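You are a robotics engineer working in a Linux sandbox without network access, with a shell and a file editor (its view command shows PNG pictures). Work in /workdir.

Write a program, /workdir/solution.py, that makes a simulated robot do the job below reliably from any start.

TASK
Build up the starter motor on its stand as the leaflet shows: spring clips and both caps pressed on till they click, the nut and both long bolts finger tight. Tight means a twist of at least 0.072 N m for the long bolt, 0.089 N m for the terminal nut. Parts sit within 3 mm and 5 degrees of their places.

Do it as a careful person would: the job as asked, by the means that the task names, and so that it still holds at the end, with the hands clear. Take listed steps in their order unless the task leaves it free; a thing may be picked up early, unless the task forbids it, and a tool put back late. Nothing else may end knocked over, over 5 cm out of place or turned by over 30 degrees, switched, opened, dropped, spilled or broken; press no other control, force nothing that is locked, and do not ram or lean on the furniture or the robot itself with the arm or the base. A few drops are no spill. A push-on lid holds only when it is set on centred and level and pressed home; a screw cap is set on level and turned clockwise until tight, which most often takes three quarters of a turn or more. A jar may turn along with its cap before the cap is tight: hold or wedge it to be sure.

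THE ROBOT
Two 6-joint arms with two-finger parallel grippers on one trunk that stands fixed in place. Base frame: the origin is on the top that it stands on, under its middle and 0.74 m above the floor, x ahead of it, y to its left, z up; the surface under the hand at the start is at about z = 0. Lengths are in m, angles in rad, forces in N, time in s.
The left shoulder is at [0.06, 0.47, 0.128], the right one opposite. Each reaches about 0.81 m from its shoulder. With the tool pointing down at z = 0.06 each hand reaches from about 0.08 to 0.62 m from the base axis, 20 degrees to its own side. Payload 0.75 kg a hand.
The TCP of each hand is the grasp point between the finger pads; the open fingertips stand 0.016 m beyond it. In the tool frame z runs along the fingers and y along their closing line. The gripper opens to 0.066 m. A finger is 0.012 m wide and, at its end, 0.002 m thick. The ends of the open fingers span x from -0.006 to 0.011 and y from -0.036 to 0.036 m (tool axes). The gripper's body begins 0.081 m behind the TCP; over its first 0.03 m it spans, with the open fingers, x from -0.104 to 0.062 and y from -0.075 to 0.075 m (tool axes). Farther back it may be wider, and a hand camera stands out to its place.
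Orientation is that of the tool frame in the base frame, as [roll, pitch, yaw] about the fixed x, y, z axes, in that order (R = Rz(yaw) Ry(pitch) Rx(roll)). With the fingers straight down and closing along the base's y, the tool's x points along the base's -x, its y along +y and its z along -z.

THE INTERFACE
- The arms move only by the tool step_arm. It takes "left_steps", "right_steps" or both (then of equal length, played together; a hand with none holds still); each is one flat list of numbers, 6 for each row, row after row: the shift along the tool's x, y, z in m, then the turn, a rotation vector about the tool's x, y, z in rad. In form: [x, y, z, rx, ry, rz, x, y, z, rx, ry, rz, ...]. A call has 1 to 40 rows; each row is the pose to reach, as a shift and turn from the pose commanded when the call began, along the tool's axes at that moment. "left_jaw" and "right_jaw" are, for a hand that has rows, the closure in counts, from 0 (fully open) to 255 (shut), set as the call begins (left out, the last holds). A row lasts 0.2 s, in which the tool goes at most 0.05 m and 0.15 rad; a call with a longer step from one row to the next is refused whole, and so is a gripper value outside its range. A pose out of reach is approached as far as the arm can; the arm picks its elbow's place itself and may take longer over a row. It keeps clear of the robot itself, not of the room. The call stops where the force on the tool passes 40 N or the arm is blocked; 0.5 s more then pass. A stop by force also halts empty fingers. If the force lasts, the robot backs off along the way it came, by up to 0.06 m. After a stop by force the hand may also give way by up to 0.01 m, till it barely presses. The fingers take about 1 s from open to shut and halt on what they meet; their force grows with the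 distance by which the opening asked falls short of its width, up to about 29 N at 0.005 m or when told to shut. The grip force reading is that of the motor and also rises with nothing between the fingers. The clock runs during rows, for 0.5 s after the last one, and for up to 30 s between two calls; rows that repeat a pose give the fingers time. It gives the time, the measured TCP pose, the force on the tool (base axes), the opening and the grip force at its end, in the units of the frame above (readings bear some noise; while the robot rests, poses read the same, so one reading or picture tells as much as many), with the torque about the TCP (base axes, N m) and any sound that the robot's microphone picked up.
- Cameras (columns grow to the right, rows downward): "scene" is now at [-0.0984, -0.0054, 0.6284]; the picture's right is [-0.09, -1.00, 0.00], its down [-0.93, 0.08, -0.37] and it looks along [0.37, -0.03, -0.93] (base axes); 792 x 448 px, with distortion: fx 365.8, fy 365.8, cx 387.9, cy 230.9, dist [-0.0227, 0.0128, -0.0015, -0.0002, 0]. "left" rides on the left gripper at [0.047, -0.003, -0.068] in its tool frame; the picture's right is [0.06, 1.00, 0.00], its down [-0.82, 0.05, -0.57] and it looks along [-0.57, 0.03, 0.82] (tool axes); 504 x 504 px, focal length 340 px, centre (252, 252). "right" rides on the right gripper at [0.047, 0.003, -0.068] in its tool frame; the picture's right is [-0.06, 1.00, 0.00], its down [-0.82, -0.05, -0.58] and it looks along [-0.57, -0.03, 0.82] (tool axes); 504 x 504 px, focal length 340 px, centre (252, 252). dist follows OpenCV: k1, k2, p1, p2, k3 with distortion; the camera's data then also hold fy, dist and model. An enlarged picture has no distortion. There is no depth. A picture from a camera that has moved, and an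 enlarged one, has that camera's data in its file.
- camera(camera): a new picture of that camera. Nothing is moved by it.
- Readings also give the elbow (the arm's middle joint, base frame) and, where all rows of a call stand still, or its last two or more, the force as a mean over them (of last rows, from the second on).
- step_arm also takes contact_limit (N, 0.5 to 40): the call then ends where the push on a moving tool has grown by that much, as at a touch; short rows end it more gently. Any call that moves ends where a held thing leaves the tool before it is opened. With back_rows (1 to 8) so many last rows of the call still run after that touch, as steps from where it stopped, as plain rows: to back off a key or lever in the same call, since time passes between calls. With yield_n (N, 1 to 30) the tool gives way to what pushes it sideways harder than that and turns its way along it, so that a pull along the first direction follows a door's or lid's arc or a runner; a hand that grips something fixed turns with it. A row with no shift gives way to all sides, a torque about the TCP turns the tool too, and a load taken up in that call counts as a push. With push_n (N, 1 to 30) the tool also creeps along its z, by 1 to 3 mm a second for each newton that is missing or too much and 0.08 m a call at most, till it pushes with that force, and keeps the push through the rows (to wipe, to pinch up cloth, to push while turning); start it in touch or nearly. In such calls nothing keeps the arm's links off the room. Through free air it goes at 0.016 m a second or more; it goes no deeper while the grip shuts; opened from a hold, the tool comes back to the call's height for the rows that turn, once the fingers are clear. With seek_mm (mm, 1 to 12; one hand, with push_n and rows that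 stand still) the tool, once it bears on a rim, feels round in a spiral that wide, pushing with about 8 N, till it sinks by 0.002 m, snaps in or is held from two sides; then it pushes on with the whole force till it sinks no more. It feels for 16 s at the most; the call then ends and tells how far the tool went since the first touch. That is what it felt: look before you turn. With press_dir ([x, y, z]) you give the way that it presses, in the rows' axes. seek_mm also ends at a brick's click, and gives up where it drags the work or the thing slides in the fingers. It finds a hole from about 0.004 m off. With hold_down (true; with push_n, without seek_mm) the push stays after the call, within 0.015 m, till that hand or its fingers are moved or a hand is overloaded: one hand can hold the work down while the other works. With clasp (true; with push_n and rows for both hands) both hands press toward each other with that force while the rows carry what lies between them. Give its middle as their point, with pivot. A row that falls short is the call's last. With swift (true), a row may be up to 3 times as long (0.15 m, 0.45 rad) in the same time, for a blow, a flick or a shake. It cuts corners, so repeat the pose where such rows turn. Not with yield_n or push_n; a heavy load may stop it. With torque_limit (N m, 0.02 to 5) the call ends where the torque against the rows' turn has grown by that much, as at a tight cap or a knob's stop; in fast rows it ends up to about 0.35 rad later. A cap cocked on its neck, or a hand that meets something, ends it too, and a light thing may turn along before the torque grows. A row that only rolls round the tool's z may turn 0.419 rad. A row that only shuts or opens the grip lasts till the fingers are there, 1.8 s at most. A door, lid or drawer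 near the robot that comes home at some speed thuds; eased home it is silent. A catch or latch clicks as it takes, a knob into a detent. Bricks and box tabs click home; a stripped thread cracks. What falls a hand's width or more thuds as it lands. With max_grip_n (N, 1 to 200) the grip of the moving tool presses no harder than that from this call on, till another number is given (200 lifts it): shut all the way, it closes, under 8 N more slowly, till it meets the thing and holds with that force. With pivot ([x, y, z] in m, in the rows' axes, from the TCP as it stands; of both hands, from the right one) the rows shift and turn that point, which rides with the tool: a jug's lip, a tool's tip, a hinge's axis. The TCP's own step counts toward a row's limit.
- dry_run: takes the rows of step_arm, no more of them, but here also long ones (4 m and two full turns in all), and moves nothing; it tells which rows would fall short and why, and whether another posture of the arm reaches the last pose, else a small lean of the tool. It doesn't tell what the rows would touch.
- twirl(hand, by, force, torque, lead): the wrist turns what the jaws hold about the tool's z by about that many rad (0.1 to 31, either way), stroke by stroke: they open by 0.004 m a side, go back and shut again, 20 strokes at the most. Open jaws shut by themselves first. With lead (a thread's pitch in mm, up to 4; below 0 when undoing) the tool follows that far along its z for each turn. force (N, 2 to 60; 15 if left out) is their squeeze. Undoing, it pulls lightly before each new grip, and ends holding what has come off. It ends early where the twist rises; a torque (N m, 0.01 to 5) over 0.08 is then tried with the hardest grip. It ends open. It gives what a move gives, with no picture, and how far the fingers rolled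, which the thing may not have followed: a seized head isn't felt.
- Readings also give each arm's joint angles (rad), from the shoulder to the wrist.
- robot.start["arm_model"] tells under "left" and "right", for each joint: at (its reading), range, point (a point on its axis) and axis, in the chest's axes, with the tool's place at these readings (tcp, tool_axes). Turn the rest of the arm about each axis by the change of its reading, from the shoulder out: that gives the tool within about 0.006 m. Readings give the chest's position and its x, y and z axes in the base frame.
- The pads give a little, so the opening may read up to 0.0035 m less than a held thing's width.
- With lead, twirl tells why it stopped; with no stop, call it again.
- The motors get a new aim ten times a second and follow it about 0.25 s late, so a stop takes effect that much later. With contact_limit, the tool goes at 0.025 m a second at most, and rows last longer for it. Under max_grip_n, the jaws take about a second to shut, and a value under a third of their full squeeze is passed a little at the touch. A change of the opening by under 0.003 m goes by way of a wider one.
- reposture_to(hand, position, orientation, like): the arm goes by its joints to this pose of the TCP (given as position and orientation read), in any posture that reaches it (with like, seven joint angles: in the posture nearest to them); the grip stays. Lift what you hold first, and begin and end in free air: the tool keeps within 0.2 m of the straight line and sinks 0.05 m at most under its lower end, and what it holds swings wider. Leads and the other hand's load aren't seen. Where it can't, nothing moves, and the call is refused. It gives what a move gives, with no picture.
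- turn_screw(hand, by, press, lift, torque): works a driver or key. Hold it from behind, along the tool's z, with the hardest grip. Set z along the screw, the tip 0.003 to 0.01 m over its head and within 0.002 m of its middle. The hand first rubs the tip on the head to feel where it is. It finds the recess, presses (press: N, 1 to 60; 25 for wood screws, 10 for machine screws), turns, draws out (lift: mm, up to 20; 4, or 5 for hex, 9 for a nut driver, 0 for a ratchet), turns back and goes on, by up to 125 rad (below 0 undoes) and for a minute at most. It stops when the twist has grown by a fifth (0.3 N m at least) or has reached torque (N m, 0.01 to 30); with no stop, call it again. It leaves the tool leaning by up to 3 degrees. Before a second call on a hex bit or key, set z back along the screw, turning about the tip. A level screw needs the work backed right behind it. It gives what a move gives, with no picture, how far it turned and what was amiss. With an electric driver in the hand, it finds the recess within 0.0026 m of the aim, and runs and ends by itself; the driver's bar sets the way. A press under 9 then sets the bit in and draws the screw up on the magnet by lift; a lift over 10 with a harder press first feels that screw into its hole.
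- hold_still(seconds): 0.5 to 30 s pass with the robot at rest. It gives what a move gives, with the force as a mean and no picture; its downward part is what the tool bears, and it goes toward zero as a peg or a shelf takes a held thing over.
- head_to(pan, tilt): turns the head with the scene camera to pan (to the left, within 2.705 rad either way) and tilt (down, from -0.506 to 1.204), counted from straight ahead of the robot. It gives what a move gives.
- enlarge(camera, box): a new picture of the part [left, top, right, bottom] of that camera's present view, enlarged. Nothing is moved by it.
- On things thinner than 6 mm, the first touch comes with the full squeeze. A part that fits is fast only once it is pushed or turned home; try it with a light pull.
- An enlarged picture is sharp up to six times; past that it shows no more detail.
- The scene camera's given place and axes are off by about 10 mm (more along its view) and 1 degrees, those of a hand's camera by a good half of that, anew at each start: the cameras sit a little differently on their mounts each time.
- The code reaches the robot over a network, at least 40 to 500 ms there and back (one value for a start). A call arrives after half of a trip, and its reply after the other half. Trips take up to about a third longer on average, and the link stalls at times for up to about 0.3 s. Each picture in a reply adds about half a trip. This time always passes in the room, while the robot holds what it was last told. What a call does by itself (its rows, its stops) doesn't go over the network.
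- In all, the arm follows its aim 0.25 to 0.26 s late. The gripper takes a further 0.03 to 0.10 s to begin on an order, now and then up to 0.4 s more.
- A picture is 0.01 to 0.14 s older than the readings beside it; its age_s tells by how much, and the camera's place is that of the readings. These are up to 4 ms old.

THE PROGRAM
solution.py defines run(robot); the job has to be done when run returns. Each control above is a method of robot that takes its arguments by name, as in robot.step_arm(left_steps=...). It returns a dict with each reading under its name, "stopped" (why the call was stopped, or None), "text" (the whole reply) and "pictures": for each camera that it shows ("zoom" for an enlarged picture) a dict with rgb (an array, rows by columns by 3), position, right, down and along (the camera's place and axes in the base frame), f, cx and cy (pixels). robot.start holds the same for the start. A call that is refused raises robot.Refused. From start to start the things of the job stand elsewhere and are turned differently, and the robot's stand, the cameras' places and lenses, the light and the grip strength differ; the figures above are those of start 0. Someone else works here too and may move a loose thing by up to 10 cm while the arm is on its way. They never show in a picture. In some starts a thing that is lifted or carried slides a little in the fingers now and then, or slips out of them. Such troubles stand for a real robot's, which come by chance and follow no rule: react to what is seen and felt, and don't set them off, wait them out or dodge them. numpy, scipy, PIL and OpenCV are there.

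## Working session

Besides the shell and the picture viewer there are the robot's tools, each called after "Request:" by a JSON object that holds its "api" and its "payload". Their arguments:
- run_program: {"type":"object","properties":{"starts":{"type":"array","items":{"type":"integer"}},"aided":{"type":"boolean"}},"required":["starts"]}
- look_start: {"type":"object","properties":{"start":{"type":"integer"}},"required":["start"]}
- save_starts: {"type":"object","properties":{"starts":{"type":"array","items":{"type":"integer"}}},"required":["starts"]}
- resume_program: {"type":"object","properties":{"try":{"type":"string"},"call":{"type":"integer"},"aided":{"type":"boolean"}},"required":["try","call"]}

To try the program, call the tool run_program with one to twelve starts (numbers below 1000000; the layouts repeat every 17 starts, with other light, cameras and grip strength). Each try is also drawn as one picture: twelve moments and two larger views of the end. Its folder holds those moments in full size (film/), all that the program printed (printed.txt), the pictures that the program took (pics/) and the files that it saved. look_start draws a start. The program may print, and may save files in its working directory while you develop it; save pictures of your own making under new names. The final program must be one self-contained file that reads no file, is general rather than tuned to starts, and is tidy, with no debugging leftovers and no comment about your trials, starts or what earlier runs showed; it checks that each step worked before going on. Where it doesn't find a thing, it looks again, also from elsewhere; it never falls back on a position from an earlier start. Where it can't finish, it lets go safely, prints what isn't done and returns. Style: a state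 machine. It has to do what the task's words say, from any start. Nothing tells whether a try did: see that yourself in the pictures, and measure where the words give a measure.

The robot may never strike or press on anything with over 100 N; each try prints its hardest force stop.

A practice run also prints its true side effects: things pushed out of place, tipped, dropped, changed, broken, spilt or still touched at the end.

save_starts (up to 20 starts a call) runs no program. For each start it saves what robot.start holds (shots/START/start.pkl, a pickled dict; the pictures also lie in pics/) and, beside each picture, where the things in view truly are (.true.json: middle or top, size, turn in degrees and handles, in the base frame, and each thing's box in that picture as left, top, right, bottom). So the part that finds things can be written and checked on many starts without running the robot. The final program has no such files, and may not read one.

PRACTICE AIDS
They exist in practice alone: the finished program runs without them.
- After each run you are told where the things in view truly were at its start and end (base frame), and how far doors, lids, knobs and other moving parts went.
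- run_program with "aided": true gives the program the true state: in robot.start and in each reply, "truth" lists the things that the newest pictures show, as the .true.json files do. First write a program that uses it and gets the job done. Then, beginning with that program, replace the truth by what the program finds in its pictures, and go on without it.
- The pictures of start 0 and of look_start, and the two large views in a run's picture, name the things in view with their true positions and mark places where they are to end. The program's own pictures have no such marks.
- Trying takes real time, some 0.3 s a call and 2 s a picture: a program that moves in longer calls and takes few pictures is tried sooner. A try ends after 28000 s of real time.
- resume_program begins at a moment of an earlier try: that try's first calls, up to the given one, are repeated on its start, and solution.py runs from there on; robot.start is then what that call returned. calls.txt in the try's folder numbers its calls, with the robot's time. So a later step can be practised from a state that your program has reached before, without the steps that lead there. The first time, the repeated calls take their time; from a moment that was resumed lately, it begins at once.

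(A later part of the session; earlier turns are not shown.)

```bash
cd /workdir; d=$(ls -d runs/* | tail -1); cat $d/note.txt | sed 's/  */ /g'
```

```text
20 wig 0 left joint 6 step 1.0
20 q 2 0.3 1.0 1.1 1.1 1.5 1.6 1.9 1.8 1.8 2.2 2.1 2.2 2.3 3.1 2.7 2.3
20 q 3 -0.1 -0.8 -0.6 -0.6 -0.9 -0.6 -1.2 -1.0 -0.6 -1.1 -0.8 -0.8 -1.0 -1.5 -0.3 0.6
20 q 5 -0.2 -0.2 -0.5 -0.5 -0.6 -0.9 -0.7 -0.8 -1.1 -1.0 -1.3 -1.2 -1.2 -1.7 -2.6 -3.1
20 q 6 0.1 0.2 -0.0 -0.0 -0.2 6.8 6.9 7.1 7.1 6.2 6.2 12.1 11.9 12.5 12.4 12.4
20 wig 0 right joint 1 step 0.4
20 q 1 -0.2 0.0 0.2 0.4 1.1 1.4 1.3 1.3 1.4 2.4 1.8 2.0 2.6 2.6 4.4 4.7
20 q 2 0.4 1.1 1.9 2.6 3.0 3.2 2.9 1.8 2.1 2.8 3.7 4.4 4.5 4.5 4.8 5.0
20 q 3 -0.5 -1.7 -2.7 -3.8 -4.7 -5.0 -4.6 -3.2 -3.6 -4.4 -5.6 -6.8 -6.9 -6.5 -7.3 -7.9
20 q 5 0.1 0.6 -0.3 0.2 0.6 0.7 0.6 -1.6 -1.5 -1.3 -1.1 -0.6 -0.6 -0.9 -0.5 -0.1
20 q 6 -0.2 0.0 0.2 0.4 1.1 1.4 -0.7 -0.7 -0.6 0.4 -0.2 0.0 0.6 0.6 2.4 2.7
38 wig 0 left joint 5 step 0.8
38 q 1 0.0 -0.1 -0.1 0.1 0.2 0.2 -0.1 -1.0 -1.3 -0.8 -1.3 -1.2 -1.2 -1.1 -1.2 -0.7
38 q 2 0.0 -0.3 1.2 -0.4 -0.0 -0.0 1.3 1.6 1.3 1.4 -0.0 -0.5 -0.9 0.2 -0.5 -0.4
38 q 3 0.0 0.2 -2.4 -0.4 -0.9 -0.9 -2.7 -2.9 -2.1 -0.5 2.2 2.9 3.8 2.6 4.0 4.2
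38 q 4 0.0 -0.0 0.0 -0.5 -0.5 -0.5 -0.0 1.9 1.9 0.4 0.4 0.4 0.4 -0.1 -0.1 -0.1
38 q 5 0.0 0.2 5.2 2.7 2.9 2.9 5.6 5.9 5.4 5.4 4.1 3.9 3.4 5.4 4.7 4.5
38 q 6 0.0 -0.1 0.8 0.0 0.1 0.1 -0.2 -0.9 -1.2 -0.8 -1.3 -1.2 -1.2 -1.1 -1.2 -0.7
38 wig 0 right joint 4 step 0.8
38 q 2 0.3 0.6 1.1 1.3 1.5 0.3 0.7 0.8 0.7 2.4 2.4 2.5 2.5 2.8 2.8 3.1
38 q 3 -0.1 -0.5 -0.7 -0.9 -1.5 -0.4 -0.8 -0.6 -0.1 -2.4 -2.1 -1.5 -1.5 -1.9 -1.6 -2.0
38 q 4 -0.0 -0.0 1.9 1.9 1.9 2.5 2.5 2.5 2.5 11.4 11.4 11.4 11.4 11.4 11.4 11.4
38 q 5 -0.3 -0.2 0.3 0.3 0.7 -1.2 -1.1 -1.4 -1.8 0.9 0.6 -0.1 -0.1 0.0 -0.3 -0.2
56 wig 0 left joint 2 step 0.6
56 q 1 -0.1 -0.3 -0.3 -0.2 -1.4 -0.9 -0.9 -0.0 -1.4 -0.5 -0.3 -1.1 -1.1 -1.0 -0.9 -1.1
56 q 2 0.8 0.9 0.9 1.2 1.7 1.8 3.4 2.6 3.1 3.9 3.7 3.9 3.6 4.7 3.8 3.5
56 q 3 -1.2 -1.4 -0.6 -0.4 -0.8 -1.0 -2.8 -0.7 -1.2 -1.0 0.3 2.7 7.4 6.9 8.5 9.3
56 q 4 -0.0 -0.0 -0.0 -0.0 2.0 2.0 1.5 0.1 2.0 0.1 0.1 2.0 2.0 1.5 1.5 3.6
56 q 5 0.4 0.4 -0.3 -0.8 -0.4 -0.3 1.9 -1.8 -1.4 -2.9 -4.0 -6.1 -10.5 -9.2 -9.9 -10.9
56 q 6 -0.1 -0.3 -0.3 -0.2 0.7 1.2 1.2 2.0 0.8 1.6 1.8 1.0 1.1 1.2 1.3 -0.8
56 wig 0 right joint 3 step 0.8
56 q 1 0.3 0.4 0.7 0.8 0.0 -0.9 -0.6 -0.7 -1.2 -1.0 -1.1 -1.1 -1.1 -1.9 -1.5 -1.5
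56 q 2 -0.1 -0.5 0.4 -0.3 0.0 -0.3 0.7 0.4 1.7 1.3 0.9 0.9 0.9 2.0 1.5 1.5
56 q 3 0.5 1.7 0.8 3.1 3.7 5.1 4.5 5.3 4.4 6.6 7.6 8.0 8.3 8.0 9.0 9.4
56 q 4 0.0 0.0 -0.7 -0.6 0.9 0.9 0.2 0.2 1.4 1.4 1.4 0.4 0.4 1.7 1.7 1.7
56 q 5 -0.4 -1.1 0.6 -0.9 -0.2 -1.3 0.2 -0.2 1.9 0.2 -0.6 1.9 1.6 3.3 2.8 2.5
56 q 6 0.2 0.4 0.7 0.7 -0.1 -1.0 -0.8 -0.9 -1.4 -1.3 -1.4 -1.4 -1.4 -2.3 0.1 0.1
74 wig 0.06 left joint 6 step 1.0
74 q 2 2.4 4.6 4.2 4.8 6.7 6.6 7.0 7.2 7.7 8.3 8.2 8.4 9.4 8.6 8.8 8.9
74 q 3 -3.7 -7.8 -7.3 -8.2 -8.3 -7.8 -8.3 -8.3 -9.5 -9.9 -9.6 -9.4 -10.6 -7.4 -7.3 -7.1
74 q 4 -3.5 -1.0 -2.1 -2.4 -0.4 -1.4 -1.6 -2.2 -0.1 -2.2 -1.8 -1.9 0.3 -2.7 -0.8 -0.8
74 q 5 3.6 8.1 4.7 6.9 6.5 5.9 6.1 5.7 4.8 6.2 4.0 4.7 5.3 3.2 3.4 3.1
74 q 6 2.1 2.2 3.7 6.1 9.5 8.7 6.8 12.1 8.1 11.6 11.7 13.4 15.4 17.5 17.6 17.4
74 wig 0.06 right joint 1 step 0.4
74 q 1 4.5 4.4 7.2 5.5 5.6 5.2 5.7 5.6 6.1 5.8 5.8 7.2 7.0 7.3 7.2 6.8
74 q 3 -0.6 0.1 0.4 -0.5 1.1 0.4 0.1 -0.2 0.0 0.3 0.6 0.9 0.6 1.7 1.5 1.5
74 q 4 -2.2 0.0 -2.2 1.4 0.1 -0.4 -2.4 -0.6 -0.7 -0.7 -0.7 -0.7 -0.8 -2.6 0.3 0.3
74 q 5 0.1 -0.6 -0.6 1.0 -0.8 0.3 0.8 1.3 1.3 1.3 1.0 0.9 1.1 -0.1 0.5 0.8
74 q 6 0.5 0.4 1.2 -3.6 1.5 -0.8 3.7 1.6 0.1 -1.2 -1.2 0.1 -4.1 -0.7 0.1 -0.2
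92 wig 0.06 left joint 5 step 0.8
92 q 1 0.1 -0.2 0.1 -0.5 -2.0 -1.8 -0.8 -1.8 -1.4 -1.3 -1.7 -1.5 -1.9 -2.1 -2.2 -2.1
92 q 2 -0.8 0.7 0.7 1.2 1.4 1.1 1.8 0.9 1.1 2.1 1.9 0.7 1.1 0.8 1.2 0.8
92 q 3 0.8 -2.1 -2.4 -3.3 -3.2 -2.3 -1.6 1.0 0.7 -0.5 0.0 1.8 4.0 4.4 3.6 4.3
92 q 4 1.0 3.3 1.1 3.3 3.5 1.5 1.4 2.5 2.3 3.3 3.1 3.1 2.8 2.8 2.5 2.5
92 q 5 -1.7 5.2 5.1 4.8 9.7 6.6 5.2 3.7 3.8 6.3 5.9 4.4 3.7 3.6 5.9 5.7
92 q 6 -3.8 -0.2 -2.0 -2.4 -0.0 -3.9 -4.9 -3.8 -5.4 -1.3 -3.7 -5.5 -3.9 -4.2 -3.3 -3.1
92 wig 0.06 right joint 4 step 0.8
92 q 1 -0.1 -0.3 2.3 1.5 2.9 2.4 1.7 1.6 1.7 2.0 2.6 2.1 4.8 4.6 4.4 4.4
92 q 2 0.7 0.2 0.0 0.5 0.3 0.7 1.3 1.1 1.5 2.4 1.4 1.8 1.6 1.8 2.3 1.0
92 q 3 -1.1 -0.7 -0.6 -1.0 -1.3 -2.0 -2.7 -2.1 -1.9 -2.8 -1.8 -2.1 -1.3 -1.4 -2.3 -1.6
92 q 4 2.9 5.4 3.4 5.5 3.6 5.7 7.6 7.7 10.3 7.7 9.2 11.2 10.1 11.1 13.2 15.0
92 q 5 1.3 0.2 -0.2 0.2 -0.1 0.2 0.9 0.3 -1.6 -0.4 -1.7 -1.3 -1.6 -1.7 -1.1 0.3
92 q 6 1.9 0.8 -1.7 3.5 2.9 -0.5 -0.2 3.7 3.7 4.0 -0.4 4.1 7.8 0.6 6.4 4.4
110 wig 0.06 left joint 2 step 0.6
110 q 1 -0.3 -0.3 -0.1 0.2 -0.0 0.6 0.8 0.3 0.4 0.8 1.1 1.5 1.5 0.8 0.7 0.4
110 q 2 0.4 1.2 0.6 0.3 0.8 2.1 2.7 3.0 2.5 2.4 3.3 4.0 4.0 5.4 7.0 6.7
110 q 3 0.1 -0.9 -0.3 3.1 2.4 1.3 0.2 -0.2 1.3 1.4 0.2 -0.5 0.2 -1.6 -2.0 -0.9
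110 q 4 1.7 1.5 1.6 1.9 3.0 1.3 1.0 3.5 3.4 1.4 1.6 1.1 1.1 2.0 1.6 1.6
110 q 5 -0.1 2.1 3.0 -0.1 0.5 1.9 4.3 0.0 0.0 -0.4 1.8 1.8 1.1 1.7 3.5 2.7
110 q 6 -2.2 -0.3 1.9 4.2 -2.0 2.5 3.7 0.3 0.4 0.8 5.1 1.5 1.5 0.8 2.5 2.3
110 wig 0.06 right joint 3 step 0.8
110 q 1 0.1 -0.1 -0.8 -0.2 -0.2 -0.1 -1.1 -1.2 -1.8 -1.4 -1.9 -2.6 -1.2 -1.3 -1.0 -3.6
110 q 2 1.3 0.6 1.2 1.3 1.1 1.6 1.7 1.3 1.2 1.7 1.0 0.6 0.5 0.5 0.8 0.4
110 q 3 3.8 8.0 7.1 6.9 7.1 6.5 6.9 8.1 8.6 9.3 12.9 14.8 14.9 19.0 18.3 17.6
110 q 4 -2.0 -0.9 -0.6 -1.6 -1.3 -2.8 0.0 -1.5 -0.6 -1.1 -1.4 0.1 -0.9 -0.7 -1.1 -0.1
110 q 5 0.6 -3.4 -0.8 -1.0 -1.9 -0.4 -0.4 0.3 0.3 0.7 -1.2 -1.2 -1.4 -2.7 -1.8 2.0
110 q 6 -1.3 -3.7 -3.4 -3.8 -5.8 -2.7 -8.8 -6.9 -7.6 -5.3 -6.0 -5.8 -6.4 -2.8 -9.5 -12.0
```

View /tmp/a.png

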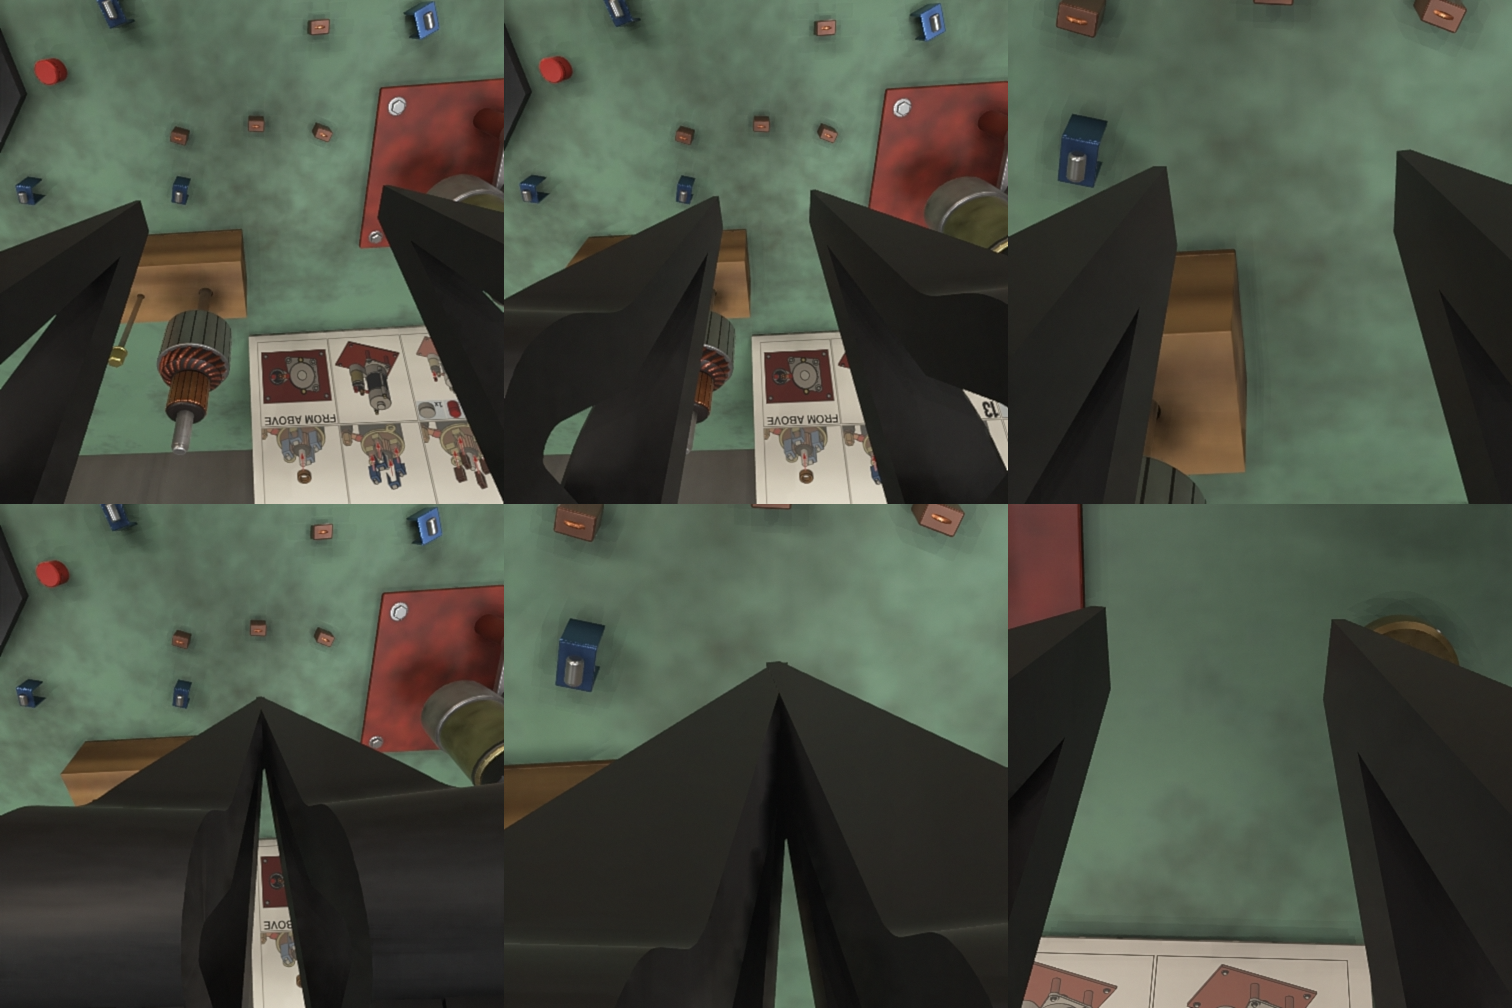

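```bash
cd /workdir && ls -la . src tools runs && wc -l src/* tools/*
```

```text
.:
total 112
drwxr-xr-x  8 agent agent  4096 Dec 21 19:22 .
drwxr-xr-x 22 root  root   4096 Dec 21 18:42 ..
-rw-r--r--  1 agent agent  4706 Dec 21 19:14 exp1.py
-rw-r--r--  1 agent agent  1224 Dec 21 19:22 exp2.py
-rw-r--r--  1 agent agent     0 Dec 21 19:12 note.txt
drwxr-xr-x  2 agent agent  4096 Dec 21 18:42 pics
drwxr-xr-x 10 agent agent  4096 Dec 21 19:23 runs
drwxr-xr-x 19 agent agent  4096 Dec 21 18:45 shots
-rw-r--r--  1 agent agent 27919 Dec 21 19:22 solution.py
drwxr-xr-x  2 agent agent  4096 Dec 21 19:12 src
drwxr-xr-x  3 agent agent  4096 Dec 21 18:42 start0
-rw-r--r--  1 agent agent   519 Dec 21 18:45 t0.py
-rw-r--r--  1 agent agent  2645 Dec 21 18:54 t1.py
-rw-r--r--  1 agent agent  1502 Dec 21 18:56 t2.py
-rw-r--r--  1 agent agent  1655 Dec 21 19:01 t3.py
-rw-r--r--  1 agent agent  1150 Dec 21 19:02 t4.py
-rw-r--r--  1 agent agent  1035 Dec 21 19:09 t5.py
-rw-r--r--  1 agent agent  1232 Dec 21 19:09 t6.py
-rw-r--r--  1 agent agent  1540 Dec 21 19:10 t7.py
-rw-r--r--  1 agent agent   907 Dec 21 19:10 t8.py
drwxr-xr-x  2 agent agent  4096 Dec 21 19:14 tools

runs:
total 40
drwxr-xr-x 10 agent agent 4096 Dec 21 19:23 .
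drwxr-xr-x  8 agent agent 4096 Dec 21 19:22 ..
drwxr-xr-x  4 agent agent 4096 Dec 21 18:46 002_start0
drwxr-xr-x  4 agent agent 4096 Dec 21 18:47 003_start0
drwxr-xr-x  4 agent agent 4096 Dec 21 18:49 004_start0
drwxr-xr-x  4 agent agent 4096 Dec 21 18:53 005_start0
drwxr-xr-x  4 agent agent 4096 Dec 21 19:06 006_start0
drwxr-xr-x  4 agent agent 4096 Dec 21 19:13 007_start0
drwxr-xr-x  4 agent agent 4096 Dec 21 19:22 008_start0
drwxr-xr-x  4 agent agent 4096 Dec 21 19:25 009_start0

src:
total 44
drwxr-xr-x 2 agent agent  4096 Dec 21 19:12 .
drwxr-xr-x 8 agent agent  4096 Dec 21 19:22 ..
-rw-r--r-- 1 agent agent  1506 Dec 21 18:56 10_geom.py
-rw-r--r-- 1 agent agent  4839 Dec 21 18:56 20_shape.py
-rw-r--r-- 1 agent agent  8752 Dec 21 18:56 40_vision.py
-rw-r--r-- 1 agent agent 10405 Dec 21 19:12 50_arm.py

tools:
total 48
drwxr-xr-x 2 agent agent 4096 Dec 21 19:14 .
drwxr-xr-x 8 agent agent 4096 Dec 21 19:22 ..
-rw-r--r-- 1 agent agent 5456 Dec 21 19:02 ba.py
-rw-r--r-- 1 agent agent  889 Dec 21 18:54 data.py
-rw-r--r-- 1 agent agent 2124 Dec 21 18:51 dev0.py
-rw-r--r-- 1 agent agent 1912 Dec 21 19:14 fake.py
-rw-r--r-- 1 agent agent  862 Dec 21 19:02 kin.py
-rw-r--r-- 1 agent agent 1449 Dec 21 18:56 lib.py
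-rw-r--r-- 1 agent agent 2173 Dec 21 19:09 models.py
-rw-r--r-- 1 agent agent  524 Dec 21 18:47 mont.py
-rw-r--r-- 1 agent agent 1193 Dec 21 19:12 rec.py
   64 src/10_geom.py
  100 src/20_shape.py
  163 src/40_vision.py
  226 src/50_arm.py
   92 tools/ba.py
   15 tools/data.py
   43 tools/dev0.py
   28 tools/fake.py
   16 tools/kin.py
   27 tools/lib.py
   31 tools/models.py
   12 tools/mont.py
   27 tools/rec.py
  844 total
```

```bash
cd /workdir && cat src/10_geom.py src/20_shape.py
```

```text
import cv2
import numpy as np
from scipy.spatial import ConvexHull
from scipy.spatial.transform import Rotation


# ---------------------------------------------------------------- poses (lengths in mm)

def pose(at=(0, 0, 0), turn=(0, 0, 0)):
    """A 4 x 4 pose from a place and a rotation vector."""
    T = np.eye(4)
    T[:3, :3] = cv2.Rodrigues(np.array(turn, float))[0]
    T[:3, 3] = at
    return T


def flat(x, y, z=0.0, yaw=0.0):
    return pose((x, y, z), (0, 0, yaw))


def inv(T):
    U = np.eye(4)
    U[:3, :3] = T[:3, :3].T
    U[:3, 3] = -T[:3, :3].T @ T[:3, 3]
    return U


def apply(T, points):
    return np.asarray(points, float) @ T[:3, :3].T + T[:3, 3]


def rotvec(R):
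    return Rotation.from_matrix(R[:3, :3]).as_rotvec()


def twist(T):
    return np.r_[T[:3, 3], rotvec(T)]


def yaw_of(T):
    return float(np.arctan2(T[1, 0] - T[0, 1], T[0, 0] + T[1, 1]))


def tilt_of(T):
    return float(np.arccos(min(1.0, abs(T[2, 2]))))


def wrap(angle, period=2 * np.pi):
    return (angle + period / 2) % period - period / 2


def spread(*sizes):
    """A pose covariance from three lengths (mm) and three angles (degrees)."""
    return np.diag(np.r_[sizes[:3], np.radians(sizes[3:])] ** 2)


def carry_over(T):
    """Maps a small shift and turn of frame B into frame A, where T is B as seen from A."""
    R, (x, y, z) = T[:3, :3], T[:3, 3]
    A = np.zeros((6, 6))
    A[:3, :3] = A[3:, 3:] = R
    A[:3, 3:] = np.array([[0, -z, y], [z, 0, -x], [-y, x, 0]]) @ R
    return A


# ---------------------------------------------------------------- shapes

class Shape:
    """The edges of a thing, for finding it, and its solids, for telling what it hides."""

    def __init__(self, spacing=1.5):
        self.spacing = spacing
        self.points, self.tangents, self.names = np.zeros((0, 3)), np.zeros((0, 3)), []
        self.walls, self.tubes, self.blocks = [], [], []
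        self.name = ""

    def _count(self, length, least):
        return max(least, int(length / self.spacing))

    def _add(self, points, tangents):
        self.points = np.vstack([self.points, points])
        self.tangents = np.vstack([self.tangents, tangents])
        self.names += [self.name] * len(points)

    def ring(self, r, z, at=(0, 0)):
        n = self._count(2 * np.pi * r, 16)
        a = (np.arange(n) + 0.5) * 2 * np.pi / n
        c, s, o = np.cos(a), np.sin(a), np.zeros(n)
        self._add(np.c_[at[0] + r * c, at[1] + r * s, z + o], np.c_[-s, c, o])

    def line(self, a, b):
        a, b = np.array(a, float), np.array(b, float)
        length = np.linalg.norm(b - a)
        n = self._count(length, 2)
        self._add(a + np.outer((np.arange(n) + 0.7) / (n + 0.4), b - a), np.tile((b - a) / length, (n, 1)))

    def tube(self, r, z0, z1, bore=0.0, at=(0, 0), outline=True):
        self.tubes.append((at[0], at[1], z0, z1, bore, r))
        if outline:
            n = self._count(z1 - z0, 2)
            self.walls += [(at[0], at[1], z0 + (z1 - z0) * (i + 0.7) / (n + 0.4), r) for i in range(n)]

    def hull(self, corners):
        self.blocks.append(np.unique(ConvexHull(corners).equations.round(6), axis=0))

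    def prism(self, corners, z0, z1, edges="tbs"):
        """A convex upright prism; edges names which of its top, bottom and side edges show."""
        corners = [tuple(c) for c in corners]
        self.hull([c + (z,) for c in corners for z in (z0, z1)])
        for a, b in zip(corners, corners[1:] + corners[:1]):
            if "t" in edges:
                self.line(a + (z1,), b + (z1,))
            if "b" in edges:
                self.line(a + (z0,), b + (z0,))
            if "s" in edges:
                self.line(a + (z0,), a + (z1,))

    def box(self, x0, x1, y0, y1, z0, z1, edges="tbs", yaw=0.0):
        corners = apply(flat(0, 0, 0, yaw), [(x0, y0, 0), (x1, y0, 0), (x1, y1, 0), (x0, y1, 0)])
        self.prism(corners[:, :2], z0, z1, edges)

    def hexagon(self, flats, z0, z1, at=(0, 0), edges="tbs", yaw=0.0):
        a = yaw + np.arange(6) * np.pi / 3
        self.prism(np.c_[np.cos(a), np.sin(a)] * flats / np.sqrt(3) + at, z0, z1, edges)

    def edges(self, eye):
        """Points and directions of all edges, with the outlines of round walls as seen from eye."""
        if not self.walls:
            return self.points, self.tangents
        w = np.array(self.walls)
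        to_eye = eye[:2] - w[:, :2]
        aside = np.arccos(np.clip(w[:, 3] / np.linalg.norm(to_eye, axis=1), -1, 1))
        heading = np.arctan2(to_eye[:, 1], to_eye[:, 0])
        rims = [np.c_[w[:, 0] + w[:, 3] * np.cos(a), w[:, 1] + w[:, 3] * np.sin(a), w[:, 2]]
                for a in (heading - aside, heading + aside)]
        return np.vstack([self.points] + rims), np.vstack([self.tangents, np.tile((0, 0, 1.0), (2 * len(w), 1))])

    def hides(self, points, eye, grow=-0.05):
        """Which points lie behind this thing as seen from eye, with its solids grown by so much."""
        ray = eye - points
        length = np.linalg.norm(ray, axis=1)
        ray = ray / length[:, None]
        ray[np.abs(ray) < 1e-9] = 1e-9
        hidden = np.zeros(len(points), bool)
        if self.tubes:
            x, y, z0, z1, bore, r = np.array(self.tubes).T[:, :, None]
            a, b = (z0 - grow - points[:, 2]) / ray[:, 2], (z1 + grow - points[:, 2]) / ray[:, 2]
            enter, leave = np.maximum(np.minimum(a, b), 0), np.minimum(np.maximum(a, b), length)
            dx, dy, level = points[:, 0] - x, points[:, 1] - y, ray[:, 0] ** 2 + ray[:, 1] ** 2
            nearest = -(dx * ray[:, 0] + dy * ray[:, 1]) / level
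            miss = dx ** 2 + dy ** 2 - nearest ** 2 * level

            def within(radius):
                half = np.sqrt(np.maximum(radius ** 2 - miss, 0) / level)
                return np.maximum(np.minimum(nearest + half, leave) - np.maximum(nearest - half, enter), 0)
            hidden |= (within(r + grow) - within(np.maximum(bore - grow, 0) * (bore > 0)) > 0.05).any(0)
        for faces in self.blocks:
            rate = ray @ faces[:, :3].T
            rate[np.abs(rate) < 1e-9] = 1e-9
            t = (grow - faces[:, 3] - points @ faces[:, :3].T) / rate
            enter = np.maximum(np.where(rate < 0, t, -np.inf).max(1), 0)
            hidden |= np.minimum(np.where(rate > 0, t, np.inf).min(1), length) - enter > 0.05
        return hidden
```

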